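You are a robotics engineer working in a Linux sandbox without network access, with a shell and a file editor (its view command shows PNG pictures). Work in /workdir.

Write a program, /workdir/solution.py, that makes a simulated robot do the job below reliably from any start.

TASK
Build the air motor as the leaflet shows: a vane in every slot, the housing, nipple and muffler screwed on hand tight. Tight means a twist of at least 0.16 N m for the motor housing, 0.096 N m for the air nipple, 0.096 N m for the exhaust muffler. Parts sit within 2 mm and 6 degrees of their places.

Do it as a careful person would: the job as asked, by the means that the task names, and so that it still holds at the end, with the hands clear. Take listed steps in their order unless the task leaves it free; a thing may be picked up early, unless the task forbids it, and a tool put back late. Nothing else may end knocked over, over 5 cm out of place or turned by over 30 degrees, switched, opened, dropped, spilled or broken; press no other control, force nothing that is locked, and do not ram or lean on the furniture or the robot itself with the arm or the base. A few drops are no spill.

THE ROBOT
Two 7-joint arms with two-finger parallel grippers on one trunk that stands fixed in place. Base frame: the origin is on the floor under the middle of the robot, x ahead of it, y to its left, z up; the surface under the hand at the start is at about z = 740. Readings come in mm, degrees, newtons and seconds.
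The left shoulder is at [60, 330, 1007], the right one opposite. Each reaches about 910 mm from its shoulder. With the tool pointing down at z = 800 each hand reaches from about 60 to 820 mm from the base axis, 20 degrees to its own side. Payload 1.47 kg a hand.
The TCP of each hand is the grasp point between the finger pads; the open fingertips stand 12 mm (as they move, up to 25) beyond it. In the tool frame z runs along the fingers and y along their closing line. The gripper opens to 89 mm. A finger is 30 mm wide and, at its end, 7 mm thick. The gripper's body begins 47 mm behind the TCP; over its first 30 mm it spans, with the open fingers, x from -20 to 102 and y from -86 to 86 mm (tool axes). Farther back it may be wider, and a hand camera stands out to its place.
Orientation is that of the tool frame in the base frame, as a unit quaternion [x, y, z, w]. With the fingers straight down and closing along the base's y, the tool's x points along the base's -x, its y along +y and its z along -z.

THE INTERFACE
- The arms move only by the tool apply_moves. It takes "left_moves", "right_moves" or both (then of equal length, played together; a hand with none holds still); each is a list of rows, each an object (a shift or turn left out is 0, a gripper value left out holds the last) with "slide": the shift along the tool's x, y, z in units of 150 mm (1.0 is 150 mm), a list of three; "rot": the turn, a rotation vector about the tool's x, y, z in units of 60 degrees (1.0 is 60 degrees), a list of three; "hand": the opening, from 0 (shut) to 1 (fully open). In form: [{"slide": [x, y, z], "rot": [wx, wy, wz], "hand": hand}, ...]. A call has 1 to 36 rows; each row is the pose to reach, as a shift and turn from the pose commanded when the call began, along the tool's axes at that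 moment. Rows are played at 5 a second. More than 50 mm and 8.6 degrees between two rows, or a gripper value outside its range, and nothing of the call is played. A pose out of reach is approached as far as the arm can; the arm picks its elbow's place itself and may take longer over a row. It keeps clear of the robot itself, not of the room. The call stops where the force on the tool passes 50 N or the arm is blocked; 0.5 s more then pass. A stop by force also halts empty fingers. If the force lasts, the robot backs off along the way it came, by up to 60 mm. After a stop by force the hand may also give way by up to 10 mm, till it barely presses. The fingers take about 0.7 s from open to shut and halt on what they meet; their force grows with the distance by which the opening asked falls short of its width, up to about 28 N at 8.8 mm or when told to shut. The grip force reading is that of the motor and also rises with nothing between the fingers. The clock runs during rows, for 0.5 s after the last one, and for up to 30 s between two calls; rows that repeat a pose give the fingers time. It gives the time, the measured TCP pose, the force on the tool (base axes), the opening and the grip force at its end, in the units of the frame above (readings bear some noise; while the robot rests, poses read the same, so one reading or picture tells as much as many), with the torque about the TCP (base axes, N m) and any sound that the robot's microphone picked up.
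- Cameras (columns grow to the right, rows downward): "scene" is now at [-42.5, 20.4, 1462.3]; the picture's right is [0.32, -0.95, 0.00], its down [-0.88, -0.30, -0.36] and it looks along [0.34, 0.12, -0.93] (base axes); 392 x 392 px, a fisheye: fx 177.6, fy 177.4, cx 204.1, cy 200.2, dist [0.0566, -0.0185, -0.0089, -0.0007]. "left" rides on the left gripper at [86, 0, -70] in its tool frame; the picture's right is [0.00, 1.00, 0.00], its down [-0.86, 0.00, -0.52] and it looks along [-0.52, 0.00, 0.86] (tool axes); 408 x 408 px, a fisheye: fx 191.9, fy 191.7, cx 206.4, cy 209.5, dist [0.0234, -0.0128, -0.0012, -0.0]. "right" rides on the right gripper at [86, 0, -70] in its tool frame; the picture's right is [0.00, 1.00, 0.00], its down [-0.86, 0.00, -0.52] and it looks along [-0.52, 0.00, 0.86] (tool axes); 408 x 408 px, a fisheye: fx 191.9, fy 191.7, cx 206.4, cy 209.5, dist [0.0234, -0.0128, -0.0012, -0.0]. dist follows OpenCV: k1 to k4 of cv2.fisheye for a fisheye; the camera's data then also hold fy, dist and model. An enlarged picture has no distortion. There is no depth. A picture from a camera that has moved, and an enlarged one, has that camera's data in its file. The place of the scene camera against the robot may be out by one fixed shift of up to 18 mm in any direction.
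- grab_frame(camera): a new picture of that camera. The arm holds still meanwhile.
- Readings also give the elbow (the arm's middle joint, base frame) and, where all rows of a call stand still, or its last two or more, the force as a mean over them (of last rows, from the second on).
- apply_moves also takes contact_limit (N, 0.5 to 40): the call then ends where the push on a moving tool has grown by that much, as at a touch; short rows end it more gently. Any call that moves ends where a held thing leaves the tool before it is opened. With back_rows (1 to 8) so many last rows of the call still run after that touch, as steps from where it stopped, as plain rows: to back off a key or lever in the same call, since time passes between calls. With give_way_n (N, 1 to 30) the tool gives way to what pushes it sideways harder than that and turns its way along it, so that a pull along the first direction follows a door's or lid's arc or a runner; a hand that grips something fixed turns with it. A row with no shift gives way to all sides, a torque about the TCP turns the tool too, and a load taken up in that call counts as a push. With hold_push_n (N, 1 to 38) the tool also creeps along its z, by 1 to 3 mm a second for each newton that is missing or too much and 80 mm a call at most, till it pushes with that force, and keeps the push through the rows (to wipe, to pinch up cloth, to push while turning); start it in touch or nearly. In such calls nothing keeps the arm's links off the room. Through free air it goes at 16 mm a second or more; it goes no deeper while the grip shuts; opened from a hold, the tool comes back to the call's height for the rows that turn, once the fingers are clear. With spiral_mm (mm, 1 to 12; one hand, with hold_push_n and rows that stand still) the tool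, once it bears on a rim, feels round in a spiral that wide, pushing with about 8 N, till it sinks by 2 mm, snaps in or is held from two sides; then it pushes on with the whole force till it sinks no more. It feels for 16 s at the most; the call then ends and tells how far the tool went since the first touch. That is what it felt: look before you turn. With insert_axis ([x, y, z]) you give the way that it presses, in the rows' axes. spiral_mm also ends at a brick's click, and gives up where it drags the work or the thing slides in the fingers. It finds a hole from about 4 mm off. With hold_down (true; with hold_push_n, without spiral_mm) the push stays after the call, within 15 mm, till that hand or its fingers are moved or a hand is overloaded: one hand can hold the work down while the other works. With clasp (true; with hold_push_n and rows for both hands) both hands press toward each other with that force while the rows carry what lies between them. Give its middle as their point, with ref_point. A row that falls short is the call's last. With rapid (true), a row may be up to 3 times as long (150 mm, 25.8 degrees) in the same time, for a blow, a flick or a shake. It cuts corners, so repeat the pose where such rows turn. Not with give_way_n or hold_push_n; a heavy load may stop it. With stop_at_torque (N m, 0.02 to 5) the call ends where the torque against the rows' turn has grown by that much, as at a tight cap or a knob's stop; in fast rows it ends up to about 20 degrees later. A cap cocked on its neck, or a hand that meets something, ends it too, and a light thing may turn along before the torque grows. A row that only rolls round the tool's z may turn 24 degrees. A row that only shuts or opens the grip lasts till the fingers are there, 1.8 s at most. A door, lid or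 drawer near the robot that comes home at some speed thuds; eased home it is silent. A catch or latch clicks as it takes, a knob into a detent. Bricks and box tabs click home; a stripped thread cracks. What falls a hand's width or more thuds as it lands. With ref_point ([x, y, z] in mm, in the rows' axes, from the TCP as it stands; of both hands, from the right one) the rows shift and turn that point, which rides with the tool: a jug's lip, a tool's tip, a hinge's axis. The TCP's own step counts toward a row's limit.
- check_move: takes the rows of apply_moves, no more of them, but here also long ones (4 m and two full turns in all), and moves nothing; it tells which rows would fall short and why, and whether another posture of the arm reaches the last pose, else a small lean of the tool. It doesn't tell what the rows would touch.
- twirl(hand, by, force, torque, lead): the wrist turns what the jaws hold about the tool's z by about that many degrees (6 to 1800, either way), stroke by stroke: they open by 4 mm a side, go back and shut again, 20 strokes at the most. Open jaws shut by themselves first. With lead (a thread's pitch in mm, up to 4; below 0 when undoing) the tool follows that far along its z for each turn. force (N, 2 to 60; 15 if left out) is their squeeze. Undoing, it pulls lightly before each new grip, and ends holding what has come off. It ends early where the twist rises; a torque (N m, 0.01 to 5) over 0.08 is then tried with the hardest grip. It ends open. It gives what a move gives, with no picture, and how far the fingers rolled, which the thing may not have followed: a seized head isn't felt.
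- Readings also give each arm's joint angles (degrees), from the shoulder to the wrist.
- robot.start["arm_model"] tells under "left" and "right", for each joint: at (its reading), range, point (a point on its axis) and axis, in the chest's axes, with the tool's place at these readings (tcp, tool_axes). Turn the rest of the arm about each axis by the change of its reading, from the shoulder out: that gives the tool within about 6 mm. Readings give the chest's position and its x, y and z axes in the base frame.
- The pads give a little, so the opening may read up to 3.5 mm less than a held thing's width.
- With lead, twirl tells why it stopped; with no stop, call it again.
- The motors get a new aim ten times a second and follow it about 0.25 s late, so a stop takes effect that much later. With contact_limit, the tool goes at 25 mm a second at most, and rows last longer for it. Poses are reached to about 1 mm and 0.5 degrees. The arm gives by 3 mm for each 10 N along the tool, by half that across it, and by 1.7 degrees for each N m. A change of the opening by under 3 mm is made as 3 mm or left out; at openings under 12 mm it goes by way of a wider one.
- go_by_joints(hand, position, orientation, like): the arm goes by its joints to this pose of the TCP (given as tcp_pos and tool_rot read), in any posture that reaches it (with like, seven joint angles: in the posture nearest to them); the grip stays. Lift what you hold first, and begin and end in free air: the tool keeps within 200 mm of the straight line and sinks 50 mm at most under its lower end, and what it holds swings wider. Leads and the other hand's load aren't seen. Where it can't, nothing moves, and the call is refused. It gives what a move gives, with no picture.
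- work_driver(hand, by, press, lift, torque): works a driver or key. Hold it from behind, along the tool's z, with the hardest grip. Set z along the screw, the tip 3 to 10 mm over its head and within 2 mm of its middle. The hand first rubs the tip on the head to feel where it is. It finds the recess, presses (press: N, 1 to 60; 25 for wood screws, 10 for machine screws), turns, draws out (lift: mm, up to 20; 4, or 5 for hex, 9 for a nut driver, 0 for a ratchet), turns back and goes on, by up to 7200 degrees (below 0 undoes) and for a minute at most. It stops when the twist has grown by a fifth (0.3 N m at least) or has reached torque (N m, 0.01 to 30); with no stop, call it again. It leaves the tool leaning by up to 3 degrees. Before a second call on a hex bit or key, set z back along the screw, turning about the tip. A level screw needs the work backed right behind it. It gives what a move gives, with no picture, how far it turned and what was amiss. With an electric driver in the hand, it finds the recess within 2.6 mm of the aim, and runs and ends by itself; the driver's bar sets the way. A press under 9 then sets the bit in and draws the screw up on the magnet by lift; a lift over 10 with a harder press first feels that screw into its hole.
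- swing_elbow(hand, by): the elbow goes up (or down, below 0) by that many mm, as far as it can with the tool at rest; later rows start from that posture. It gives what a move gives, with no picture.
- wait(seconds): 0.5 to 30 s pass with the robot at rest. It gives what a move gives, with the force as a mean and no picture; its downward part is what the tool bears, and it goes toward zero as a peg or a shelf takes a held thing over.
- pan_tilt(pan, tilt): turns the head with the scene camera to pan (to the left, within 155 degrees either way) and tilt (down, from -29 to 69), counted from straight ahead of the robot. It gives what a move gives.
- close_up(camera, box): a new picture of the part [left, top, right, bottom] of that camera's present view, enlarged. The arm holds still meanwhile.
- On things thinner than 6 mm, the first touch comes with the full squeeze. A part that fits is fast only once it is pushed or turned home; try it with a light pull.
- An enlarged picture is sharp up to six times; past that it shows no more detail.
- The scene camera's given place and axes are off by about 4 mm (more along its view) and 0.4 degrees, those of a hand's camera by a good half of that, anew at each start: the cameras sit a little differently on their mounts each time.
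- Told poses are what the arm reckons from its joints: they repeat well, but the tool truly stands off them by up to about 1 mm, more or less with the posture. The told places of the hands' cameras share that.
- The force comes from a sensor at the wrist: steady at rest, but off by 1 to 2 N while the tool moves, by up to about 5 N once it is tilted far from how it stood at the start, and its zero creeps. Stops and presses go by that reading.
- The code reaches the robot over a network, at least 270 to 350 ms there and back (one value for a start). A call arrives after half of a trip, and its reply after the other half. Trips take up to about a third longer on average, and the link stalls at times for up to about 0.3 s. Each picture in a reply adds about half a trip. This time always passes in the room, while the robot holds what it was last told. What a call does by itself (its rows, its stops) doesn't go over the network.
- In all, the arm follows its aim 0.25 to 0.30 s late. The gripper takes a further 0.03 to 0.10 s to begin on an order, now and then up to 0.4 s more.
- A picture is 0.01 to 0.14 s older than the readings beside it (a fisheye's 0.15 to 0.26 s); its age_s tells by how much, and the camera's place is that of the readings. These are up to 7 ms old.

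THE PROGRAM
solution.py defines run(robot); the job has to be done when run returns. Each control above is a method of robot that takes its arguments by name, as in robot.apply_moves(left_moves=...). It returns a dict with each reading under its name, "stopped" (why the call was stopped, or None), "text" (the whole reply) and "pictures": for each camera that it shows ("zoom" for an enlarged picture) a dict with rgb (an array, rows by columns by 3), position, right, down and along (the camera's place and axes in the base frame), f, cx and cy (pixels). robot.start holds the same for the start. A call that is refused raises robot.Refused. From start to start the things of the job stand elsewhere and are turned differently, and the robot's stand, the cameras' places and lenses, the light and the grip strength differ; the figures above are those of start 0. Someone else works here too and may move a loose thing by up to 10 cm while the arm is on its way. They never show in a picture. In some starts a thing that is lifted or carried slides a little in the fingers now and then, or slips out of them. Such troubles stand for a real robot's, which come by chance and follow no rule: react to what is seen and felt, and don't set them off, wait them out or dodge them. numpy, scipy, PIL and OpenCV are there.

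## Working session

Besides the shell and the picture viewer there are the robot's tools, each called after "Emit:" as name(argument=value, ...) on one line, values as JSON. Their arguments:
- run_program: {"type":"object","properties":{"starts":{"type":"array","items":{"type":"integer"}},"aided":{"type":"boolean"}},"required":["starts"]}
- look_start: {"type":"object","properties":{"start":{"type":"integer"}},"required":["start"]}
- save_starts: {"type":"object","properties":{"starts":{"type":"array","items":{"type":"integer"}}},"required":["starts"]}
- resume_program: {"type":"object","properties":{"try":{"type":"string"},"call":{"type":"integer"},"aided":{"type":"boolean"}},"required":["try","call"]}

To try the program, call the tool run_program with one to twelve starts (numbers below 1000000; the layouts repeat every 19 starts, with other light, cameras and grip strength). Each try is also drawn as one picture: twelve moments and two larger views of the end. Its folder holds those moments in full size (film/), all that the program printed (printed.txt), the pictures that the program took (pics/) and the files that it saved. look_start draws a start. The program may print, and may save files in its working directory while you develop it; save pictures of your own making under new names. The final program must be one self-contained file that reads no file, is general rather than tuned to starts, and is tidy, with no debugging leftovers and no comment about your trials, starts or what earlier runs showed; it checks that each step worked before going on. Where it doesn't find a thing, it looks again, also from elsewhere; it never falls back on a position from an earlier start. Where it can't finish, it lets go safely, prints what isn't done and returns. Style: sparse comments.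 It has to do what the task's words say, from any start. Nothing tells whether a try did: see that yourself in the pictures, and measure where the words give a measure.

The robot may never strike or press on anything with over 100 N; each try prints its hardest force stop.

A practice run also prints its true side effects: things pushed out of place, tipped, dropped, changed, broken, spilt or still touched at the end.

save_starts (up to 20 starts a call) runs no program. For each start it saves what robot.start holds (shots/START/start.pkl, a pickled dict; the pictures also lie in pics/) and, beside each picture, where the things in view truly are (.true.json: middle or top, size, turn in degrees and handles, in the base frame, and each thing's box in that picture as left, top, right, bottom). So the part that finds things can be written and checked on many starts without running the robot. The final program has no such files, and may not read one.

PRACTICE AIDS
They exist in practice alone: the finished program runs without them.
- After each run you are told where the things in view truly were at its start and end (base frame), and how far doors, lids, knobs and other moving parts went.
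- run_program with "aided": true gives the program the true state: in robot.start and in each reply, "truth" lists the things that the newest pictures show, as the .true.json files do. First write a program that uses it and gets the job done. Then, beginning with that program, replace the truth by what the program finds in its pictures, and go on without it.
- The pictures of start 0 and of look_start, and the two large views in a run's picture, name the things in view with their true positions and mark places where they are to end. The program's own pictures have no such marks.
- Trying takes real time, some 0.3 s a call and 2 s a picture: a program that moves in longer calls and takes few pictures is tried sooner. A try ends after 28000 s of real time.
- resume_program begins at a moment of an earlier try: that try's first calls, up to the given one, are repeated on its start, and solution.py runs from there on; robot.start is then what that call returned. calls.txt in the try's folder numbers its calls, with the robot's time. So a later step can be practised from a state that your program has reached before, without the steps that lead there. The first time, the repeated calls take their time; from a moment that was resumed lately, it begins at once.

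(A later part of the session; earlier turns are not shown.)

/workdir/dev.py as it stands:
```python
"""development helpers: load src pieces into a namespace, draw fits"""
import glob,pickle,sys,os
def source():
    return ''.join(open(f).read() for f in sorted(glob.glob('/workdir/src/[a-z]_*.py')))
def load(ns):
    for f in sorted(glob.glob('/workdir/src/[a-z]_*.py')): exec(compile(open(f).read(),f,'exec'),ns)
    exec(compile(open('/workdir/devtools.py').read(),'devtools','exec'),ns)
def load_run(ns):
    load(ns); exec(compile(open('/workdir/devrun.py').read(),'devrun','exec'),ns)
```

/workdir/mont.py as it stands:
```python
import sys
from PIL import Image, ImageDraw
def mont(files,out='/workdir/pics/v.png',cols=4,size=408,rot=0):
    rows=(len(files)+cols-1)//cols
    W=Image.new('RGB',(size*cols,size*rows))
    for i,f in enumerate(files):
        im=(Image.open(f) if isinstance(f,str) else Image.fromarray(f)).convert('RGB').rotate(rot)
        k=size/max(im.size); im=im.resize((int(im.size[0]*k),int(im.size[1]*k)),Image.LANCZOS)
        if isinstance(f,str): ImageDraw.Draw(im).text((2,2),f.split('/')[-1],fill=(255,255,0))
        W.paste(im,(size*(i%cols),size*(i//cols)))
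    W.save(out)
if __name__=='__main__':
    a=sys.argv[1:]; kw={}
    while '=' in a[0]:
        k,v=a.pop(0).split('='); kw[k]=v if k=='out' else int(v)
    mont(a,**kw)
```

Emit:
run_program(starts=[27,28,29,30,31,32,33,34])

```text
start 27: the program ran to its end; ended at 20 s after 11 calls; force stops 0; side effects: none; picture: runs/022_start27/film.png
truly, at the start (base frame, mm): motor bearing middle [530.0, -183.0, 768.0], turned -90.0 degrees; motor bearing middle [530.0, -239.0, 768.0], turned -90.0 degrees; cylinder liner middle [400.0, 82.0, 758.0], turned 161.0 degrees; slotted rotor middle [463.0, -401.0, 780.0], turned -23.0 degrees; rotor vane middle [410.0, 365.0, 762.0], turned 0.0 degrees; rotor vane middle [410.0, 329.0, 762.0], turned 0.0 degrees; rotor vane middle [410.0, 293.0, 762.0], turned 0.0 degrees; rotor vane middle [410.0, 257.0, 762.0], turned 0.0 degrees; rotor vane middle [410.0, 185.0, 762.0], turned 0.0 degrees; end plate middle [524.0, 392.0, 747.0], turned -101.0 degrees; motor housing middle [357.0, -31.0, 774.0], turned -127.0 degrees; air nipple middle [358.0, -123.0, 748.0], turned -52.0 degrees; exhaust muffler middle [414.0, -228.0, 748.0], turned -55.0 degrees; motor manifold middle [520.0, 30.0, 777.0], turned -90.0 degrees; fuse leaflet middle [726.0, -190.0, 873.0], turned 90.0 degrees; motor leaflet middle [722.0, 291.0, 873.0], turned -85.0 degrees
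truly, at the end (base frame, mm): motor bearing middle [530.0, -183.0, 768.0], turned -90.0 degrees; motor bearing middle [530.0, -239.0, 768.0], turned -90.0 degrees; cylinder liner middle [400.0, 82.0, 758.0], turned 161.0 degrees; slotted rotor middle [463.0, -401.0, 780.0], turned -23.0 degrees; rotor vane middle [410.0, 365.0, 762.0], turned 0.0 degrees; rotor vane middle [410.0, 329.0, 762.0], turned 0.0 degrees; rotor vane middle [410.0, 293.0, 762.0], turned 0.0 degrees; rotor vane middle [410.0, 257.0, 762.0], turned 0.0 degrees; end plate middle [524.0, 392.0, 747.0], turned -101.0 degrees; motor housing middle [357.0, -31.0, 774.0], turned -127.0 degrees; air nipple middle [358.0, -123.0, 748.0], turned -52.0 degrees; exhaust muffler middle [414.0, -228.0, 748.0], turned -55.0 degrees; motor manifold middle [520.0, 30.0, 777.0], turned -90.0 degrees; fuse leaflet middle [726.0, -190.0, 873.0], turned 90.0 degrees; motor leaflet middle [722.0, 291.0, 873.0], turned -85.0 degrees
CRASH
steps 0 troubles 0

start 28: the program ran to its end; ended at 20 s after 11 calls; force stops 0; side effects: none; picture: runs/022_start28/film.png
truly, at the start (base frame, mm): motor bearing middle [630.0, -283.0, 768.0], turned -90.0 degrees; motor bearing middle [630.0, -339.0, 768.0], turned -90.0 degrees; cylinder liner middle [443.0, -133.0, 758.0], turned 24.0 degrees; slotted rotor middle [528.0, -15.0, 780.0], turned -84.0 degrees; rotor vane middle [510.0, 265.0, 762.0], turned 0.0 degrees; rotor vane middle [510.0, 229.0, 762.0], turned 0.0 degrees; rotor vane middle [510.0, 193.0, 762.0], turned 0.0 degrees; rotor vane middle [510.0, 157.0, 762.0], turned 0.0 degrees; rotor vane middle [510.0, 121.0, 762.0], turned 0.0 degrees; rotor vane middle [510.0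, 85.0, 762.0], turned 0.0 degrees; end plate middle [585.0, 191.0, 747.0], turned -4.0 degrees; motor housing middle [492.0, -434.0, 774.0], turned -136.0 degrees; air nipple middle [538.0, -305.0, 748.0], turned -164.0 degrees; exhaust muffler middle [680.0, -346.0, 748.0], turned -125.0 degrees; motor manifold middle [620.0, -70.0, 777.0], turned -90.0 degrees; motor leaflet middle [877.0, 164.0, 873.0], turned -101.0 degrees
truly, at the end (base frame, mm): motor bearing middle [630.0, -283.0, 768.0], turned -90.0 degrees; motor bearing middle [630.0, -339.0, 768.0], turned -90.0 degrees; cylinder liner middle [443.0, -133.0, 758.0], turned 24.0 degrees; slotted rotor middle [528.0, -15.0, 780.0], turned -84.0 degrees; rotor vane middle [510.0, 265.0, 762.0], turned 0.0 degrees; rotor vane middle [510.0, 229.0, 762.0], turned 0.0 degrees; rotor vane middle [510.0, 193.0, 762.0], turned 0.0 degrees; end plate middle [585.0, 191.0, 747.0], turned -4.0 degrees; motor housing middle [492.0, -434.0, 774.0], turned -136.0 degrees; air nipple middle [538.0, -305.0, 748.0], turned -164.0 degrees; exhaust muffler middle [680.0, -346.0, 748.0], turned -125.0 degrees; motor manifold middle [620.0, -70.0, 777.0], turned -90.0 degrees
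CRASH
steps 0 troubles 0

start 29: the program ran to its end; ended at 19 s after 11 calls; force stops 0; side effects: none; picture: runs/022_start29/film.png
truly, at the start (base frame, mm): motor bearing middle [680.0, -83.0, 768.0], turned -90.0 degrees; motor bearing middle [680.0, -139.0, 768.0], turned -90.0 degrees; cylinder liner middle [572.0, 70.0, 758.0], turned 46.0 degrees; slotted rotor middle [624.0, -232.0, 778.0], turned 22.0 degrees; rotor vane middle [560.0, 465.0, 762.0], turned 0.0 degrees; rotor vane middle [560.0, 429.0, 762.0], turned 0.0 degrees; rotor vane middle [560.0, 393.0, 762.0], turned 0.0 degrees; rotor vane middle [560.0, 357.0, 762.0], turned 0.0 degrees; rotor vane middle [560.0, 321.0, 762.0], turned 0.0 degrees; rotor vane middle [560.0, 285.0, 762.0], turned 0.0 degrees; end plate middle [483.0, 190.0, 747.0], turned -170.0 degrees; motor housing middle [492.0, -141.0, 774.0], turned -80.0 degrees; air nipple middle [603.0, -123.0, 748.0], turned -63.0 degrees; exhaust muffler middle [581.0, -35.0, 748.0], turned -51.0 degrees; motor manifold middle [670.0, 130.0, 777.0], turned -90.0 degrees
truly, at the end (base frame, mm): motor bearing middle [680.0, -83.0, 768.0], turned -90.0 degrees; motor bearing middle [680.0, -139.0, 768.0], turned -90.0 degrees; cylinder liner middle [572.0, 70.0, 758.0], turned 46.0 degrees; slotted rotor middle [624.0, -232.0, 778.0], turned 22.0 degrees; end plate middle [483.0, 190.0, 747.0], turned -170.0 degrees; motor housing middle [492.0, -141.0, 774.0], turned -80.0 degrees; air nipple middle [603.0, -123.0, 748.0], turned -63.0 degrees; exhaust muffler middle [581.0, -35.0, 748.0], turned -51.0 degrees; motor manifold middle [670.0, 130.0, 777.0], turned -90.0 degrees; fuse leaflet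 middle [876.0, -90.0, 873.0], turned 90.0 degrees
CRASH
steps 0 troubles 0

start 30: the program ran to its end; ended at 20 s after 11 calls; force stops 0; side effects: none; picture: runs/022_start30/film.png
truly, at the start (base frame, mm): motor bearing middle [580.0, -133.0, 768.0], turned -90.0 degrees; motor bearing middle [580.0, -189.0, 768.0], turned -90.0 degrees; cylinder liner middle [373.0, 310.0, 758.0], turned -142.0 degrees; slotted rotor middle [464.0, -292.0, 780.0], turned 69.0 degrees; rotor vane middle [460.0, 415.0, 762.0], turned 0.0 degrees; rotor vane middle [460.0, 379.0, 762.0], turned 0.0 degrees; rotor vane middle [460.0, 343.0, 762.0], turned 0.0 degrees; rotor vane middle [460.0, 307.0, 762.0], turned 0.0 degrees; rotor vane middle [460.0, 271.0, 762.0], turned 0.0 degrees; rotor vane middle [460.0, 235.0, 762.0], turned 0.0 degrees; end plate middle [631.0, 251.0, 747.0], turned 96.0 degrees; motor housing middle [409.0, 80.0, 774.0], turned -23.0 degrees; air nipple middle [499.0, 30.0, 748.0], turned -95.0 degrees; exhaust muffler middle [415.0, -99.0, 748.0], turned 32.0 degrees; motor manifold middle [570.0, 80.0, 777.0], turned -90.0 degrees
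truly, at the end (base frame, mm): motor bearing middle [580.0, -133.0, 768.0], turned -90.0 degrees; motor bearing middle [580.0, -189.0, 768.0], turned -90.0 degrees; cylinder liner middle [373.0, 310.0, 758.0], turned -142.0 degrees; slotted rotor middle [464.0, -292.0, 780.0], turned 69.0 degrees; end plate middle [631.0, 251.0, 747.0], turned 96.0 degrees; motor housing middle [409.0, 80.0, 774.0], turned -23.0 degrees; air nipple middle [499.0, 30.0, 748.0], turned -95.0 degrees; exhaust muffler middle [415.0, -99.0, 748.0], turned 32.0 degrees; motor manifold middle [570.0, 80.0, 777.0], turned -90.0 degrees; fuse leaflet middle [776.0, -140.0, 873.0], turned 90.0 degrees
CRASH
steps 0 troubles 0

start 31: the program ran to its end; ended at 20 s after 11 calls; force stops 0; side effects: none; picture: runs/022_start31/film.png
truly, at the start (base frame, mm): motor bearing middle [530.0, -233.0, 768.0], turned -90.0 degrees; motor bearing middle [530.0, -289.0, 768.0], turned -90.0 degrees; cylinder liner middle [424.0, 29.0, 758.0], turned 91.0 degrees; slotted rotor middle [414.0, -119.0, 780.0], turned 90.0 degrees; rotor vane middle [410.0, 315.0, 762.0], turned 0.0 degrees; rotor vane middle [410.0, 279.0, 762.0], turned 0.0 degrees; rotor vane middle [410.0, 243.0, 762.0], turned 0.0 degrees; rotor vane middle [410.0, 207.0, 762.0], turned 0.0 degrees; rotor vane middle [410.0, 171.0, 762.0], turned 0.0 degrees; rotor vane middle [410.0, 135.0, 762.0], turned 0.0 degrees; end plate middle [382.0, 384.0, 747.0], turned 131.0 degrees; motor housing middle [349.0, -372.0, 774.0], turned 118.0 degrees; air nipple middle [435.0, -459.0, 748.0], turned -67.0 degrees; exhaust muffler middle [377.0, -272.0, 748.0], turned 89.0 degrees; motor manifold middle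 [520.0, -20.0, 777.0], turned -90.0 degrees; motor leaflet middle [750.0, 250.0, 873.0], turned -97.0 degrees
truly, at the end (base frame, mm): motor bearing middle [530.0, -233.0, 768.0], turned -90.0 degrees; motor bearing middle [530.0, -289.0, 768.0], turned -90.0 degrees; cylinder liner middle [424.0, 29.0, 758.0], turned 91.0 degrees; slotted rotor middle [414.0, -119.0, 780.0], turned 90.0 degrees; rotor vane middle [410.0, 315.0, 762.0], turned 0.0 degrees; rotor vane middle [410.0, 279.0, 762.0], turned 0.0 degrees; rotor vane middle [410.0, 243.0, 762.0], turned 0.0 degrees; rotor vane middle [410.0, 207.0, 762.0], turned 0.0 degrees; end plate middle [382.0, 384.0, 747.0], turned 131.0 degrees; motor housing middle [349.0, -372.0, 774.0], turned 118.0 degrees; air nipple middle [435.0, -459.0, 748.0], turned -67.0 degrees; exhaust muffler middle [377.0, -272.0, 748.0], turned 89.0 degrees; motor manifold middle [520.0, -20.0, 777.0], turned -90.0 degrees; fuse leaflet middle [726.0, -240.0, 873.0], turned 90.0 degrees; motor leaflet middle [750.0, 250.0, 873.0], turned -97.0 degrees
CRASH
steps 0 troubles 0

start 32: the program ran to its end; ended at 21 s after 11 calls; force stops 0; side effects: none; picture: runs/022_start32/film.png
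truly, at the start (base frame, mm): motor bearing middle [630.0, -183.0, 768.0], turned -90.0 degrees; motor bearing middle [630.0, -239.0, 768.0], turned -90.0 degrees; cylinder liner middle [627.0, 205.0, 758.0], turned -91.0 degrees; slotted rotor middle [485.0, -112.0, 780.0], turned 2.0 degrees; rotor vane middle [510.0, 365.0, 762.0], turned 0.0 degrees; rotor vane middle [510.0, 329.0, 762.0], turned 0.0 degrees; rotor vane middle [510.0, 293.0, 762.0], turned 0.0 degrees; rotor vane middle [510.0, 257.0, 762.0], turned 0.0 degrees; rotor vane middle [510.0, 221.0, 762.0], turned 0.0 degrees; rotor vane middle [510.0, 185.0, 762.0], turned 0.0 degrees; end plate middle [615.0, 395.0, 747.0], turned 74.0 degrees; motor housing middle [493.0, 73.0, 774.0], turned -140.0 degrees; air nipple middle [537.0, -193.0, 748.0], turned -162.0 degrees; exhaust muffler middle [653.0, -420.0, 748.0], turned 143.0 degrees; motor manifold middle [620.0, 30.0, 777.0], turned -90.0 degrees
truly, at the end (base frame, mm): motor bearing middle [630.0, -183.0, 768.0], turned -90.0 degrees; motor bearing middle [630.0, -239.0, 768.0], turned -90.0 degrees; cylinder liner middle [627.0, 205.0, 758.0], turned -91.0 degrees; slotted rotor middle [485.0, -112.0, 780.0], turned 2.0 degrees; end plate middle [615.0, 395.0, 747.0], turned 74.0 degrees; motor housing middle [493.0, 73.0, 774.0], turned -140.0 degrees; air nipple middle [537.0, -193.0, 748.0], turned -162.0 degrees; exhaust muffler middle [653.0, -420.0, 748.0], turned 143.0 degrees; motor manifold middle [620.0, 30.0, 777.0], turned -90.0 degrees; fuse leaflet middle [826.0, -190.0, 873.0], turned 90.0 degrees
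CRASH
steps 0 troubles 0

start 33: the program ran to its end; ended at 20 s after 11 calls; force stops 0; side effects: none; picture: runs/022_start33/film.png
truly, at the start (base frame, mm): motor bearing middle [530.0, -133.0, 768.0], turned -90.0 degrees; motor bearing middle [530.0, -189.0, 768.0], turned -90.0 degrees; cylinder liner middle [330.0, 344.0, 758.0], turned -21.0 degrees; slotted rotor middle [476.0, -66.0, 780.0], turned -107.0 degrees; rotor vane middle [410.0, 415.0, 762.0], turned 0.0 degrees; rotor vane middle [410.0, 379.0, 762.0], turned 0.0 degrees; rotor vane middle [410.0, 343.0, 762.0], turned 0.0 degrees; rotor vane middle [410.0, 307.0, 762.0], turned 0.0 degrees; rotor vane middle [410.0, 271.0, 762.0], turned 0.0 degrees; rotor vane middle [410.0, 235.0, 762.0], turned 0.0 degrees; end plate middle [359.0, 481.0, 747.0], turned 91.0 degrees; motor housing middle [382.0, 32.0, 774.0], turned 170.0 degrees; air nipple middle [381.0, -139.0, 748.0], turned 6.0 degrees; exhaust muffler middle [390.0, -73.0, 748.0], turned 122.0 degrees; motor manifold middle [520.0, 80.0, 777.0], turned -90.0 degrees; fuse leaflet middle [726.0, -140.0, 873.0], turned 90.0 degrees
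truly, at the end (base frame, mm): motor bearing middle [530.0, -133.0, 768.0], turned -90.0 degrees; motor bearing middle [530.0, -189.0, 768.0], turned -90.0 degrees; cylinder liner middle [330.0, 344.0, 758.0], turned -21.0 degrees; slotted rotor middle [476.0, -66.0, 780.0], turned -107.0 degrees; end plate middle [359.0, 481.0, 747.0], turned 91.0 degrees; motor housing middle [382.0, 32.0, 774.0], turned 170.0 degrees; air nipple middle [381.0, -139.0, 748.0], turned 6.0 degrees; exhaust muffler middle [390.0, -73.0, 748.0], turned 122.0 degrees; motor manifold middle [520.0, 80.0, 777.0], turned -90.0 degrees; fuse leaflet middle [726.0, -140.0, 873.0], turned 90.0 degrees
CRASH
steps 0 troubles 0

start 34: the program ran to its end; ended at 20 s after 11 calls; force stops 0; side effects: none; picture: runs/022_start34/film.png
truly, at the start (base frame, mm): motor bearing middle [630.0, -133.0, 768.0], turned -90.0 degrees; motor bearing middle [630.0, -189.0, 768.0], turned -90.0 degrees; cylinder liner middle [569.0, 508.0, 758.0], turned -2.0 degrees; slotted rotor middle [499.0, -6.0, 780.0], turned -41.0 degrees; rotor vane middle [510.0, 415.0, 762.0], turned 0.0 degrees; rotor vane middle [510.0, 379.0, 762.0], turned 0.0 degrees; rotor vane middle [510.0, 343.0, 762.0], turned 0.0 degrees; rotor vane middle [510.0, 307.0, 762.0], turned 0.0 degrees; rotor vane middle [510.0, 271.0, 762.0], turned 0.0 degrees; rotor vane middle [510.0, 235.0, 762.0], turned 0.0 degrees; end plate middle [450.0, 128.0, 747.0], turned -140.0 degrees; motor housing middle [505.0, -270.0, 774.0], turned -179.0 degrees; air nipple middle [566.0, -318.0, 748.0], turned 4.0 degrees; exhaust muffler middle [699.0, -145.0, 748.0], turned -3.0 degrees; motor manifold middle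 [620.0, 80.0, 777.0], turned -90.0 degrees
truly, at the end (base frame, mm): motor bearing middle [630.0, -133.0, 768.0], turned -90.0 degrees; motor bearing middle [630.0, -189.0, 768.0], turned -90.0 degrees; cylinder liner middle [569.0, 508.0, 758.0], turned -2.0 degrees; slotted rotor middle [499.0, -6.0, 780.0], turned -41.0 degrees; rotor vane middle [510.0, 415.0, 762.0], turned 0.0 degrees; end plate middle [450.0, 128.0, 747.0], turned -140.0 degrees; motor housing middle [505.0, -270.0, 774.0], turned -179.0 degrees; air nipple middle [566.0, -318.0, 748.0], turned 4.0 degrees; exhaust muffler middle [699.0, -145.0, 748.0], turned -3.0 degrees; motor manifold middle [620.0, 80.0, 777.0], turned -90.0 degrees; fuse leaflet middle [826.0, -140.0, 873.0], turned 90.0 degrees
CRASH
steps 0 troubles 0
```

```bash
cd /workdir && tail -30 runs/022_start27/log.txt
```

```text
[0 0s] ===== 0 finding the parts
[0 0s] STATE 
Traceback (most recent call last):
  File "solution.py", line 5, in run
    try: c.build()
         ~~~~~~~^^
  File "/workdir/src/h_job.py", line 257, in build
    self.persist(*step)
    ~~~~~~~~~~~~^^^^^^^
  File "/workdir/src/h_job.py", line 222, in persist
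    return step(*arguments)
  File "/workdir/src/e_cell.py", line 239, in survey
    self.things.append(Thing(MANIFOLD, self.find_manifold()))
                                       ~~~~~~~~~~~~~~~~~~^^
  File "/workdir/src/e_cell.py", line 212, in find_manifold
    T = self.pick_out(arm, view, MANIFOLD, list(known), ahead, 6)
  File "/workdir/src/e_cell.py", line 191, in pick_out
    seed = footing(view, pixel, shape, self.bench, ())
  File "/workdir/src/c_zfind.py", line 80, in footing
    points = np.array([view.on_level(pixel, bench + z) for z in range(LOOKS[shape][1], 130, 2)])
                                                                ~~~~~^^^^^^^^^^^^^^^^^^^^^^^^^
TypeError: 'float' object cannot be interpreted as an integer
```

```bash
cd /workdir && sed -i 's/for z in range(LOOKS\[shape\]\[1\], 130, 2)/for z in np.arange(LOOKS[shape][1], 130, 2)/' src/c_zfind.py && python3 -c "import pyflakes" ; python3 - <<'E'
import dev,ast,builtins
src=dev.source(); t=ast.parse(src)
ns={}; dev.load(ns)
import symtable
def walk(st):
    for s in st.get_symbols():
        if s.is_global() and s.is_referenced() and s.get_name() not in ns and not hasattr(builtins,s.get_name()): print('undefined',s.get_name(),st.get_name())
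    for c in st.get_children(): walk(c)
walk(symtable.symtable(src,'x','exec'))
E
```

```text
undefined y top
undefined a top
undefined DEV buildTraceback (most recent call last):
  File "<string>", line 1, in <module>
    import pyflakes
ModuleNotFoundError: No module named 'pyflakes'
```

Emit:
run_program(starts=[27])

```text
start 27: the program ran to its end; ended at 2504 s after 1489 calls; force stops 0; side effects: motor vane2 on the floor; picture: runs/023_start27/film.png
truly, at the start (base frame, mm): motor bearing middle [530.0, -183.0, 768.0], turned -90.0 degrees; motor bearing middle [530.0, -239.0, 768.0], turned -90.0 degrees; cylinder liner middle [400.0, 82.0, 758.0], turned 161.0 degrees; slotted rotor middle [463.0, -401.0, 780.0], turned -23.0 degrees; rotor vane middle [410.0, 365.0, 762.0], turned 0.0 degrees; rotor vane middle [410.0, 329.0, 762.0], turned 0.0 degrees; rotor vane middle [410.0, 293.0, 762.0], turned 0.0 degrees; rotor vane middle [410.0, 257.0, 762.0], turned 0.0 degrees; rotor vane middle [410.0, 185.0, 762.0], turned 0.0 degrees; end plate middle [524.0, 392.0, 747.0], turned -101.0 degrees; motor housing middle [357.0, -31.0, 774.0], turned -127.0 degrees; air nipple middle [358.0, -123.0, 748.0], turned -52.0 degrees; exhaust muffler middle [414.0, -228.0, 748.0], turned -55.0 degrees; motor manifold middle [520.0, 30.0, 777.0], turned -90.0 degrees; fuse leaflet middle [726.0, -190.0, 873.0], turned 90.0 degrees; motor leaflet middle [722.0, 291.0, 873.0], turned -85.0 degrees
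truly, at the end (base frame, mm): motor bearing middle [520.0, 30.0, 770.0], turned -167.0 degrees; motor bearing middle [530.0, -239.0, 768.0], turned -90.0 degrees; cylinder liner middle [519.0, 30.0, 792.0], turned -92.0 degrees; slotted rotor middle [520.0, 29.0, 806.0], turned -61.0 degrees; rotor vane middle [505.0, 21.0, 792.0], turned -150.0 degrees; rotor vane middle [517.0, 291.0, 1.0], turned -56.0 degrees; rotor vane middle [521.0, 44.0, 792.0], turned 89.0 degrees; rotor vane middle [520.0, 15.0, 792.0], turned -91.0 degrees; end plate middle [524.0, 392.0, 747.0], turned -101.0 degrees; motor housing middle [357.0, -31.0, 774.0], turned -127.0 degrees; air nipple middle [358.0, -123.0, 748.0], turned -52.0 degrees; exhaust muffler middle [414.0, -228.0, 748.0], turned -55.0 degrees; filter lid middle [395.0, 700.0, 754.0], turned -90.0 degrees; oil dipstick middle [535.0, 682.0, 785.0], turned -90.0 degrees; acorn nut middle [465.0, 735.0, 750.0], turned -90.0 degrees; filter element middle [395.0, 780.0, 751.0], turned -90.0 degrees
Not done: vane 6 and all after it (the vane is not where it was).
steps 9 troubles 12
```

```bash
cd /workdir; grep -n "TROUBLE\|=====\|SOUND\|inspect\|plan\|SEAT\|STOP" runs/023_start27/log.txt | cut -c1-190 | head -90
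```

```text
1:[0 0s] ===== 0 finding the parts
8:[37 62s] inspect nipple 0.45 [374.72 -108.82 749.25] h-52.3 z(-45.3,-35.0) seed [ 356.51 -121.91  740.  ]
12:[47 85s] ===== 1 first bearing
14:[47 85s] plan bearing right [529.57 -181.38 792.51] h-90.0 z(0.0,0.0) [519.31 29.18 799.92] h-90.2 z(-0.0,-0.0)
18:[59 108s] STOP stopped in row 4 (right hand): the held thing left the tool; the commanded pose is now the measured one
19:[59 110s] TROUBLE the right arm stopped on its way: stopped in row 4 (right hand): the held thing left the tool; the commanded pose is now the measured one
21:[74 132s] inspect bearing 0.96 [528.62 -182.55 762.62] h-30.2 z(-0.7,-0.6) seed [ 531.44 -181.44  746.  ]
22:[74 132s] plan bearing right [528.30 -182.84 791.13] h-90.2 z(0.7,0.6) [519.31 29.18 799.92] h-90.2 z(-0.0,-0.0)
95:[207 318s] TROUBLE the bearing does not go in
97:[222 340s] inspect bearing 0.88 [328.64 150.06 739.35] h0.2 z(0.7,0.2) seed [328.14 150.07 740.  ]
98:[222 340s] plan bearing left [329.00 150.15 767.87] h-104.8 z(-0.7,-0.2) [519.82 29.81 800.14] h-105.1 z(-0.1,0.1)
120:[267 410s] SEAT bearing 26.07 26.0
121:[267 410s] ===== 2 liner
123:[267 410s] plan liner left [400.04 82.47 777.49] h11.2 z(0.0,-0.0) [519.08 30.43 810.37] h120.0 z(-0.2,0.1)
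138:[292 452s] SEAT liner 34.98 34.0
139:[292 452s] ===== 3 rotor
141:[292 452s] plan rotor right [462.38 -400.51 819.01] h-83.8 z(0.0,0.0) [519.32 29.90 844.71] h-89.8 z(-0.2,0.1)
156:[322 508s] SEAT rotor 26.64 26.6
157:[322 508s] ===== 4 vane 1
159:[322 508s] plan vane left [418.56 364.76 796.02] h0.2 z(0.0,-0.0) [539.76 41.34 834.89] h30.1 z(-0.2,-0.1)
174:[345 552s] SEAT vane 7.42 7.6
175:[345 552s] ===== 5 vane 2
177:[345 552s] plan vane left [418.67 328.76 796.03] h0.2 z(0.0,-0.0) [540.38 42.28 834.62] h30.4 z(-0.1,-0.1)
181:[353 571s] SOUND ['heard: thud']
182:[353 571s] STOP stopped in row 12 (left hand): the held thing left the tool; the commanded pose is now the measured one
183:[353 574s] TROUBLE the left arm stopped on its way: stopped in row 12 (left hand): the held thing left the tool; the commanded pose is now the measured one
188:[372 599s] inspect vane 0.73 [443.09 235.95 740.24] h31.2 z(29.6,-49.0) seed [452.06 220.93 740.  ]
189:[372 599s] plan vane left [460.41 225.95 765.20] h31.2 z(4.0,1.7) [397.43 64.41 766.82] h31.2 z(4.0,1.7)
193:[385 626s] STOP stopped in row 1 (left hand): the held thing left the tool; the commanded pose is now the measured one
195:[385 628s] TROUBLE the fingers missed the vane
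196:[387 630s] plan vane left [418.79 292.76 796.03] h0.2 z(0.0,-0.0) [540.38 42.28 834.62] h30.4 z(-0.1,-0.1)
211:[418 675s] SEAT vane 8.43 7.6
212:[418 675s] ===== 6 vane 3
214:[418 675s] plan vane left [418.90 256.76 796.03] h0.2 z(0.0,-0.0) [540.36 41.00 834.70] h29.2 z(-0.0,-0.1)
245:[475 754s] SEAT vane 9.56 7.6
246:[475 754s] ===== 7 vane 4
248:[475 754s] plan vane left [419.02 220.76 796.03] h0.2 z(0.0,-0.0) [539.98 42.42 834.54] h29.2 z(0.0,-0.0)
263:[502 795s] SEAT vane 7.2 7.6
264:[502 795s] ===== 8 vane 5
266:[502 795s] plan vane left [419.13 184.76 796.04] h0.2 z(0.0,-0.0) [539.45 18.22 834.80] h-29.9 z(0.1,-0.0)
281:[527 832s] SEAT vane 8.55 7.6
282:[527 832s] ===== 9 vane 6
284:[527 832s] plan vane left [460.07 204.26 767.29] h122.5 z(-18.7,35.9) [409.70 319.52 783.80] h90.2 z(0.1,-40.5)
286:[530 844s] TROUBLE the vane has moved
287:[532 847s] plan vane left [457.39 213.03 767.40] h122.4 z(-18.2,36.2) [409.70 319.52 783.80] h90.2 z(0.1,-40.5)
292:[543 862s] STOP stopped in row 24 (left hand): the held thing left the tool; the commanded pose is now the measured one
293:[543 868s] TROUBLE the left arm stopped on its way: stopped in row 24 (left hand): the held thing left the tool; the commanded pose is now the measured one
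294:[544 868s] SOUND ['heard: thud']
298:[561 896s] inspect vane 0.43 [387.39 287.22 750.34] h105.3 z(-1.3,-57.2) seed [387.48 268.1  754.  ]
299:[570 911s] inspect vane 0.48 [387.80 388.73 749.39] h96.4 z(-0.4,-57.3) seed [387.6  373.05 754.  ]
300:[570 911s] TROUBLE no hand can bring the vane to its place
304:[586 936s] inspect vane 0.38 [381.90 273.42 749.39] h-29.9 z(0.1,-57.3) seed [387.59 246.19 754.  ]
305:[595 951s] inspect vane 0.35 [387.55 298.85 749.33] h-177.8 z(5.8,-57.0) seed [386.96 294.91 754.  ]
306:[604 968s] inspect vane 0.28 [550.60 396.95 740.47] h-134.5 z(-37.6,35.3) seed [535.69 403.76 744.  ]
310:[619 991s] inspect vane 0.42 [387.92 389.72 750.93] h64.7 z(-0.2,-57.3) seed [385.65 380.36 742.  ]
311:[628 1007s] inspect vane 0.38 [385.50 321.02 739.21] h-99.1 z(3.4,57.0) seed [384.46 334.93 746.  ]
315:[644 1033s] inspect vane 0.30 [499.93 -307.69 764.73] h3.1 z(-0.0,-57.3) seed [ 505.99 -336.6   752.  ]
316:[653 1050s] inspect vane 0.47 [394.06 -239.97 746.12] h136.8 z(37.4,41.7) seed [ 420.52 -223.83  752.  ]
317:[653 1050s] TROUBLE no hand can bring the vane to its place
321:[668 1074s] inspect vane 0.38 [500.14 -91.42 749.01] h129.4 z(0.0,-57.1) seed [ 506.24 -120.65  754.  ]
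322:[677 1090s] inspect vane 0.34 [499.96 -342.61 762.19] h90.1 z(1.6,10.8) seed [ 506.8  -341.02  754.  ]
326:[692 1114s] inspect vane 0.34 [499.04 -322.43 750.81] h1.6 z(-0.3,-57.3) seed [ 496.77 -335.76  744.  ]
330:[707 1137s] inspect vane 0.33 [393.07 -230.10 744.35] h79.9 z(49.1,29.4) seed [ 419.85 -223.86  752.  ]
331:[716 1153s] inspect vane 0.41 [536.75 -354.26 754.06] h-90.2 z(-57.2,0.3) seed [ 518.51 -354.71  752.  ]
335:[731 1178s] inspect vane 0.34 [365.78 -54.55 804.03] h-55.2 z(41.6,39.4) seed [382.78 -43.95 806.  ]
336:[740 1193s] inspect vane 0.30 [366.73 -57.19 789.95] h134.4 z(37.3,33.8) seed [387.47 -43.98 776.  ]
337:[749 1209s] inspect vane 0.34 [363.53 -58.79 791.80] h-92.0 z(-46.6,3.2) seed [361.53 -53.63 806.  ]
341:[765 1236s] inspect vane 0.17 [434.85 196.03 748.72] h0.1 z(-0.6,-52.5) seed [425.62 180.84 754.  ]
342:[774 1252s] inspect vane 0.32 [502.95 419.38 737.46] h26.4 z(56.6,7.4) seed [520.35 411.36 744.  ]
343:[783 1268s] inspect vane 0.31 [430.92 291.62 750.90] h115.7 z(0.0,-57.3) seed [425.3 284.5 754. ]
347:[798 1292s] inspect vane 0.33 [546.54 408.33 739.12] h-104.5 z(-47.0,13.0) seed [521.78 402.25 746.  ]
348:[808 1312s] inspect vane 0.25 [359.44 -62.90 795.38] h-138.4 z(49.2,28.4) seed [377.13 -51.85 806.  ]
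352:[825 1345s] inspect vane 0.46 [326.37 -19.16 801.60] h-155.9 z(22.2,-52.8) seed [337.66 -49.44 794.  ]
353:[825 1345s] plan vane right [321.02 -40.75 820.92] h22.7 z(4.7,2.1) [381.31 48.58 764.50] h52.7 z(3.0,4.1)
355:[828 1358s] TROUBLE the vane is not where it was
359:[844 1379s] inspect vane 0.23 [326.72 -10.58 796.88] h5.9 z(0.5,-57.3) seed [333.42 -13.82 794.  ]
360:[853 1395s] inspect vane 0.37 [329.58 -27.92 802.93] h136.5 z(23.2,-52.4) seed [338.96 -54.54 794.  ]
361:[862 1410s] inspect vane 0.00 [353.78 -30.29 806.00] h0.0 z(0.0,0.0) seed [353.78 -30.29 806.  ]
365:[877 1432s] inspect vane 0.36 [364.13 -56.92 793.26] h-94.5 z(-49.6,0.7) seed [350.67 -48.14 806.  ]
369:[892 1456s] inspect vane 0.35 [506.71 -323.61 755.17] h0.2 z(0.1,-57.3) seed [ 506.15 -337.02  752.  ]
370:[901 1472s] inspect vane 0.43 [402.13 -224.75 740.39] h41.0 z(4.8,-0.9) seed [ 414.16 -235.8   752.  ]
371:[910 1489s] inspect vane 0.14 [523.21 -154.66 756.97] h168.7 z(11.2,55.9) seed [ 526.49 -129.41  752.  ]
375:[925 1513s] inspect vane 0.00 [386.69 -44.23 772.00] h0.0 z(0.0,0.0) seed [386.69 -44.23 772.  ]
379:[941 1541s] inspect vane 0.00 [430.94 185.58 754.00] h0.0 z(0.0,0.0) seed [430.94 185.58 754.  ]
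380:[950 1557s] inspect vane 0.00 [425.90 285.28 754.00] h0.0 z(0.0,0.0) seed [425.9  285.28 754.  ]
381:[959 1573s] inspect vane 0.31 [555.58 398.71 730.55] h-123.5 z(-41.5,26.7) seed [542.34 399.72 744.  ]
385:[975 1600s] inspect vane 0.26 [362.08 -67.82 798.23] h15.5 z(41.5,39.4) seed [383.67 -47.34 806.  ]
389:[992 1634s] inspect vane 0.31 [325.57 -15.20 805.94] h-6.2 z(21.5,-53.1) seed [328.86 -18.29 806.  ]
393:[1008 1661s] inspect vane 0.32 [388.21 253.33 750.87] h-24.3 z(0.3,-57.3) seed [391.18 238.02 754.  ]
394:[1017 1677s] inspect vane 0.29 [553.06 403.23 736.20] h-28.7 z(-22.8,-40.6) seed [543.77 385.06 740.  ]
```

```bash
cd /workdir && sed -n '14,45p;88,120p;177,196p;282,297p' runs/023_start27/log.txt | cut -c1-175 | sed 's/stopped in row//; s/: the push on the.*//'
```

```text
[47 85s] plan bearing right [529.57 -181.38 792.51] h-90.0 z(0.0,0.0) [519.31 29.18 799.92] h-90.2 z(-0.0,-0.0)
[51 97s] see bearing 0.91 [530.00 -183.19 764.00] h0.3 z(0.0,-0.0) d [ 0.44 40.69 24.01] r [0.  0.  0.4]
[55 104s] down off [ 0.6  -0.61 -0.52] [-0.1  0.1  0.2] F [0.4 0.1 0. ] 
[58 108s] grip off [-0.6  -0.01 -0.02] [-0.1  0.1  0.2] F [ 0.2  0.2 -0.2] 25.9 
[59 108s] STOP  4 (right hand): the held thing left the tool; the commanded pose is now the measured one
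[59 110s] TROUBLE the right arm stopped on its way:  4 (right hand): the held thing left the tool; the commanded pose is now the measured one
[65 120s] confirm bearing 0.81 [533.09 -180.60 752.56] h-62.9 z(-23.7,-12.0) d [0. 0. 0.] r [-0.  0. -0.]
[74 132s] inspect bearing 0.96 [528.62 -182.55 762.62] h-30.2 z(-0.7,-0.6) seed [ 531.44 -181.44  746.  ]
[74 132s] plan bearing right [528.30 -182.84 791.13] h-90.2 z(0.7,0.6) [519.31 29.18 799.92] h-90.2 z(-0.0,-0.0)
[77 143s] see bearing 0.89 [529.11 -182.28 762.68] h-25.8 z(-0.6,-0.7) d [0.48 0.28 0.06] r [0.1 0.  4.3]
[83 153s] down off [-0.79  0.47 -0.59] [-0.2  0.1 -0.2] F [ 0.4 -0.1  0. ] 
[86 156s] grip off [-0.19 -0.93 -0.59] [-0.1 -0.5 -0.2] F [ 0.6 -0.1 -0.4] 25.9 
[89 165s] slid 0.76 0.77
[89 165s] held bearing 0.76 [518.59 29.41 822.67] h149.7 z(-0.0,0.1) d [-0.06 -0.09 -0.41] r [-0.4 -0.2 -0. ]
[90 165s] see manifold 0.84 [519.33 29.97 739.60] h90.0 z(0.0,-0.0) d [ 0.01  0.79 -0.4 ] r [0.  0.  0.1]
[90 165s] align off [-0.83 -0.48  1.06] [-0.1 -0.1 -0.2] F [ 0.3  0.3 -0.4] 0.96 
[93 170s] slid 0.66 0.66
[93 170s] held bearing 0.66 [519.70 29.93 779.48] h150.2 z(-0.3,-0.2) d [ 0.31  0.05 -0.31] r [-0.2  0.3 -0. ]
[94 170s] see manifold 0.81 [519.39 29.82 740.11] h89.9 z(0.1,-0.0) d [ 0.06 -0.15  0.51] r [ 0.   0.  -0.1]
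[94 170s] align off [0.09 0.08 0.38] [ 0.1 -0.4  0.3] F [ 0.3  0.1 -0.4] 0.3 
[99 179s] lower off [-0.2   1.07  3.68] [ 0.5  0.4 -0.4] F [-0.7 -1.5  5. ] 33.08 
[102 181s] slid 0.69 0.69
[102 181s] held bearing 0.69 [518.94 28.80 781.62] h150.0 z(0.1,-0.0) d [ 0.23 -0.01 -0.23] r [-0.1  0.2 -0. ]
[103 181s] see manifold 0.84 [519.49 29.98 739.96] h89.9 z(0.1,-0.0) d [ 0.11  0.16 -0.15] r [-0. -0.  0.]
[103 181s] align off [-0.56 -1.15  2.66] [-0.   0.1  0.1] F [ 0.3  0.  -0.5] 1.3 
[108 188s] see manifold 0.83 [519.79 29.88 739.99] h89.9 z(0.1,-0.0) d [ 0.3  -0.1   0.04] r [-0. -0. -0.]
[108 188s] align off [ 0.26 -0.15  0.33] [-0.   0.1  0.1] F [ 0.3  0.  -0.3] 0.27 
[113 196s] lower off [-0.34 -0.36  3.13] [-0.   0.1  0.1] F [ 0.  -0.2  0.4] 32.53  9 (right hand): the force on the tool changed by as much as was asked; the co
[116 198s] slid 0.65 0.65
[116 198s] held bearing 0.65 [520.49 29.88 778.69] h150.0 z(0.1,-0.2) d [ 0.17  0.02 -0.17] r [-0.   0.2 -0. ]
[117 198s] see manifold 0.81 [519.65 29.71 740.12] h89.9 z(0.0,-0.0) d [-0.14 -0.16  0.13] r [ 0. -0. -0.]
[117 198s] align off [ 0.87  0.8  -0.44] [0.2 0.  0.2] F [ 0.3  0.1 -0.4] 1.24 
[192 290s] align off [-0.29 -3.14 -3.94] [0.2 0.2 0.2] F [0.3 0.1 0. ] 3.1 
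[197 296s] see manifold 0.81 [519.75 29.93 740.22] h89.9 z(0.1,-0.1) d [ 0.23 -0.25  0.07] r [-0. -0. -0.]
[197 296s] align off [-0.28 -0.02  0.2 ] [-0.4  0.   0.2] F [ 0.4  0.1 -0.1] 0.36 
[202 304s] lower off [0.03 0.06 3.7 ] [-0.1 -0.3 -0.3] F [ 0.2 -0.3  0.9] 33.09  9 (right hand): the force on the tool changed by as much as was asked; the comma
[204 310s] slid 0.81 0.82
[204 310s] held bearing 0.81 [329.16 148.81 774.71] h-120.5 z(3.7,-0.1) d [-0.36 -0.04  0.23] r [ 0.2  3.7 -0. ]
[205 314s] lower off [0.13 0.6  4.18] [0.  0.1 0.3] F [0.3 0.1 0.4] 0.18  14 (right hand): the force on the tool changed by as much as was asked; the commanded p
[207 318s] TROUBLE the bearing does not go in
[213 328s] confirm bearing 0.98 [328.14 150.07 739.99] h6.8 z(0.0,0.0) d [0. 0. 0.] r [ 0. -0. -0.]
[222 340s] inspect bearing 0.88 [328.64 150.06 739.35] h0.2 z(0.7,0.2) seed [328.14 150.07 740.  ]
[222 340s] plan bearing left [329.00 150.15 767.87] h-104.8 z(-0.7,-0.2) [519.82 29.81 800.14] h-105.1 z(-0.1,0.1)
[225 348s] see bearing 0.94 [328.29 150.61 739.39] h-3.5 z(0.7,0.1) d [-0.35  0.55  0.03] r [ 0.  -0.  -3.7]
[231 358s] down off [-0.95 -0.6   0.8 ] [0.1 0.4 0.3] F [0.  0.1 0.3] 
[234 361s] grip off [ 0.05  0.   -0.2 ] [-0.3 -0.3 -0.1] F [-0.3  0.3  0.3] 25.6 
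[237 367s] slid 0.92 0.92
[237 367s] held bearing 0.92 [519.94 29.99 823.37] h14.7 z(-0.0,-0.6) d [-0.3  -0.02 -0.29] r [-0.  -0.6 -0. ]
[238 367s] see manifold 0.91 [518.87 30.26 738.77] h90.1 z(0.1,-0.1) d [-0.88  0.33 -1.45] r [0.  0.  0.3]
[238 367s] align off [ 0.88 -0.33  2.6 ] [ 0.5 -0.1 -0.5] F [ 0.1  0.3 -0.2] 0.94 
[241 371s] slid 0.9 0.9
[241 371s] held bearing 0.90 [519.03 30.87 777.93] h15.2 z(-0.2,-0.2) d [ 0.06 -0.   -0.06] r [0.  0.1 0. ]
[242 371s] see manifold 0.86 [519.10 30.49 738.86] h90.1 z(0.1,-0.2) d [0.24 0.23 0.09] r [ 0.   0.  -0.1]
[242 371s] align off [-0.33  0.46  0.07] [ 0.1 -0.3  0.1] F [-0.2  0.3  0.1] 0.51 
[247 380s] lower off [ 0.09 -0.27  3.07] [ 0.1 -0.3 -0.4] F [-0.6  0.4  0. ] 32.47  9 (left hand): the force on the tool changed by as much as was asked; the com
[250 383s] slid 0.92 0.92
[250 383s] held bearing 0.92 [519.34 30.21 784.07] h15.3 z(0.2,0.1) d [ 0.04 -0.   -0.04] r [0. 0. 0.]
[251 383s] see manifold 0.85 [518.94 30.44 738.86] h90.1 z(0.1,-0.2) d [-0.16 -0.05 -0.  ] r [0.  0.  0.1]
[251 383s] align off [ 0.31 -0.02  6.21] [-0.2  0.   0.1] F [-0.1  0.  -0.6] 0.31 
[254 389s] lower off [ 0.14 -0.04  2.21] [-0.1  0.1  0.1] F [-1.3  1.8  4.3] 31.61 
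[259 397s] see manifold 0.89 [518.93 30.57 739.10] h90.1 z(0.2,-0.1) d [-0.01  0.13  0.23] r [-0.1  0.  -0.1]
[264 407s] down off [-0.2  -0.56  0.25] [-0.1 -0.   0.3] F [-3.   3.   8.3] 
[266 410s] see manifold 0.89 [518.82 30.51 738.91] h90.0 z(0.2,-0.1) d [-0.11 -0.06 -0.19] r [-0.  0. -0.]
[267 410s] see bearing 0.90 [518.73 30.47 764.98] h15.0 z(0.1,-0.5) d [-0.01  0.19 26.07] r [ 0.5 -0.1 -0. ]
[267 410s] SEAT bearing 26.07 26.0
[345 552s] plan vane left [418.67 328.76 796.03] h0.2 z(0.0,-0.0) [540.38 42.28 834.62] h30.4 z(-0.1,-0.1)
[348 563s] see vane 0.91 [409.17 328.86 743.88] h0.4 z(-0.2,0.2) d [-0.5  54.13  3.9 ] r [-0.2 -0.2  0.2]
[350 568s] down off [ 0.09  0.23 -0.63] [-0.2 -0.  -0. ] F [ 0.  -0.1 -0.6] 
[351 569s] grip off [ 0.09  0.13 -0.63] [ 0.2  0.2 -0. ] F [ 0.3 -0.5  0. ] 2.9 
[353 571s] SOUND ['heard: thud']
[353 571s] STOP  12 (left hand): the held thing left the tool; the commanded pose is now the measured one
[353 574s] TROUBLE the left arm stopped on its way:  12 (left hand): the held thing left the tool; the commanded pose is now the measured one
[360 583s] confirm vane 0.84 [443.20 236.37 741.67] h29.8 z(28.5,-49.7) d [0. 0. 0.] r [ 0. -0. -0.]
[361 583s] confirm vane 0.55 [548.17 402.82 741.15] h-17.1 z(-14.8,-47.4) d [0. 0. 0.] r [0. 0. 0.]
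[362 583s] confirm vane 0.54 [424.27 364.87 754.00] h1.1 z(0.0,0.0) d [0. 0. 0.] r [-0. -0. -0.]
[363 583s] confirm vane 0.77 [387.69 344.22 758.89] h1.8 z(0.3,-57.3) d [0. 0. 0.] r [-0.  0. -0.]
[372 599s] inspect vane 0.73 [443.09 235.95 740.24] h31.2 z(29.6,-49.0) seed [452.06 220.93 740.  ]
[372 599s] plan vane left [460.41 225.95 765.20] h31.2 z(4.0,1.7) [397.43 64.41 766.82] h31.2 z(4.0,1.7)
[375 612s] see vane 0.88 [442.67 236.70 740.50] h30.0 z(28.7,-49.6) d [-0.42  0.75  0.26] r [-0.4  1.9 -1.1]
[381 621s] down off [-0.4   0.03  0.52] [-0.1 -0.3  0.1] F [ 0.4  0.5 -0.1] 
[384 626s] touch off [-0.1  -1.07 -1.18] [0.1 0.  0.1] F [-0.2  0.3  0.3]  9 (left hand): the force on the tool changed by as much as was asked; the commanded po
[385 626s] STOP  1 (left hand): the held thing left the tool; the commanded pose is now the measured one
[385 628s] grip off [ 1.3  -1.67  2.22] [0.  0.1 0.1] F [-0.6  0.2  1.5] 0.0  1 (left hand): the held thing left the tool; the commanded pose is now the measured
[385 628s] TROUBLE the fingers missed the vane
[387 630s] plan vane left [418.79 292.76 796.03] h0.2 z(0.0,-0.0) [540.38 42.28 834.62] h30.4 z(-0.1,-0.1)
[527 832s] ===== 9 vane 6
[527 832s] STATE 
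[527 832s] plan vane left [460.07 204.26 767.29] h122.5 z(-18.7,35.9) [409.70 319.52 783.80] h90.2 z(0.1,-40.5)
[530 844s] see vane 0.81 [440.40 245.70 740.61] h29.6 z(28.3,-49.8) d [-2.27  8.99  0.11] r [ 0.2 -0.3 -0.5]
[530 844s] TROUBLE the vane has moved
[532 847s] plan vane left [457.39 213.03 767.40] h122.4 z(-18.2,36.2) [409.70 319.52 783.80] h90.2 z(0.1,-40.5)
[535 851s] see vane 0.77 [440.33 245.63 740.53] h29.5 z(28.2,-49.9) d [-0.07 -0.07 -0.08] r [-0.7 -0.2 -0.1]
[537 856s] down off [ 0.46  0.17 -0.65] [ 0.1 -0.  -0.2] F [-0.1  0.4  0.2] 
[540 860s] touch off [0.66 0.17 1.15] [-0.3 -0.1  0.3] F [0.2 0.5 0.9]  3 (left hand): the force on the tool changed by as much as was asked; the commanded pose 
[541 861s] grip off [0.76 0.17 1.25] [-0.4 -0.2  0.3] F [0.3 0.2 0.8] 10.4 
[543 862s] STOP  24 (left hand): the held thing left the tool; the commanded pose is now the measured one
[543 868s] TROUBLE the left arm stopped on its way:  24 (left hand): the held thing left the tool; the commanded pose is now the measured one
[544 868s] SOUND ['heard: thud']
[550 881s] confirm vane 0.42 [546.80 402.64 745.18] h-24.5 z(-20.7,-45.2) d [0. 0. 0.] r [0. 0. 0.]
[551 881s] confirm vane 0.66 [387.45 268.10 754.00] h90.6 z(0.1,-0.0) d [0. 0. 0.] r [-0. -0. -0.]
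[552 881s] confirm vane 0.59 [387.58 373.05 754.00] h89.8 z(0.1,-0.0) d [0. 0. 0.] r [ 0.  0. -0.]
```

```bash
cd /workdir && R=runs/023_start27; ls $R/o3[5-8]*.jpg $R/o5[3-5]*.jpg | tr '\n' ' '; python3 mont.py cols=4 size=400 $R/o359.jpg $R/o360.jpg $R/o375.jpg $R/o535.jpg $R/o549.jpg $R/o551.jpg $R/o363.jpg $R/o361.jpg; sed -n '538,546p' $R/calls.txt | cut -c1-200
```

```text
runs/023_start27/o359.jpg runs/023_start27/o360.jpg runs/023_start27/o361.jpg runs/023_start27/o362.jpg runs/023_start27/o363.jpg runs/023_start27/o372.jpg runs/023_start27/o375.jpg runs/023_start27/o530.jpg runs/023_start27/o535.jpg runs/023_start27/o549.jpg runs/023_start27/o550.jpg runs/023_start27/o551.jpg runs/023_start27/o552.jpg 538 856.8 s apply_moves
539 858.0 s apply_moves
540 859.5 s apply_moves
541 860.8 s apply_moves
542 862.5 s apply_moves
543 868.0 s apply_moves
544 869.1 s apply_moves
545 870.4 s apply_moves
546 871.6 s apply_moves
```

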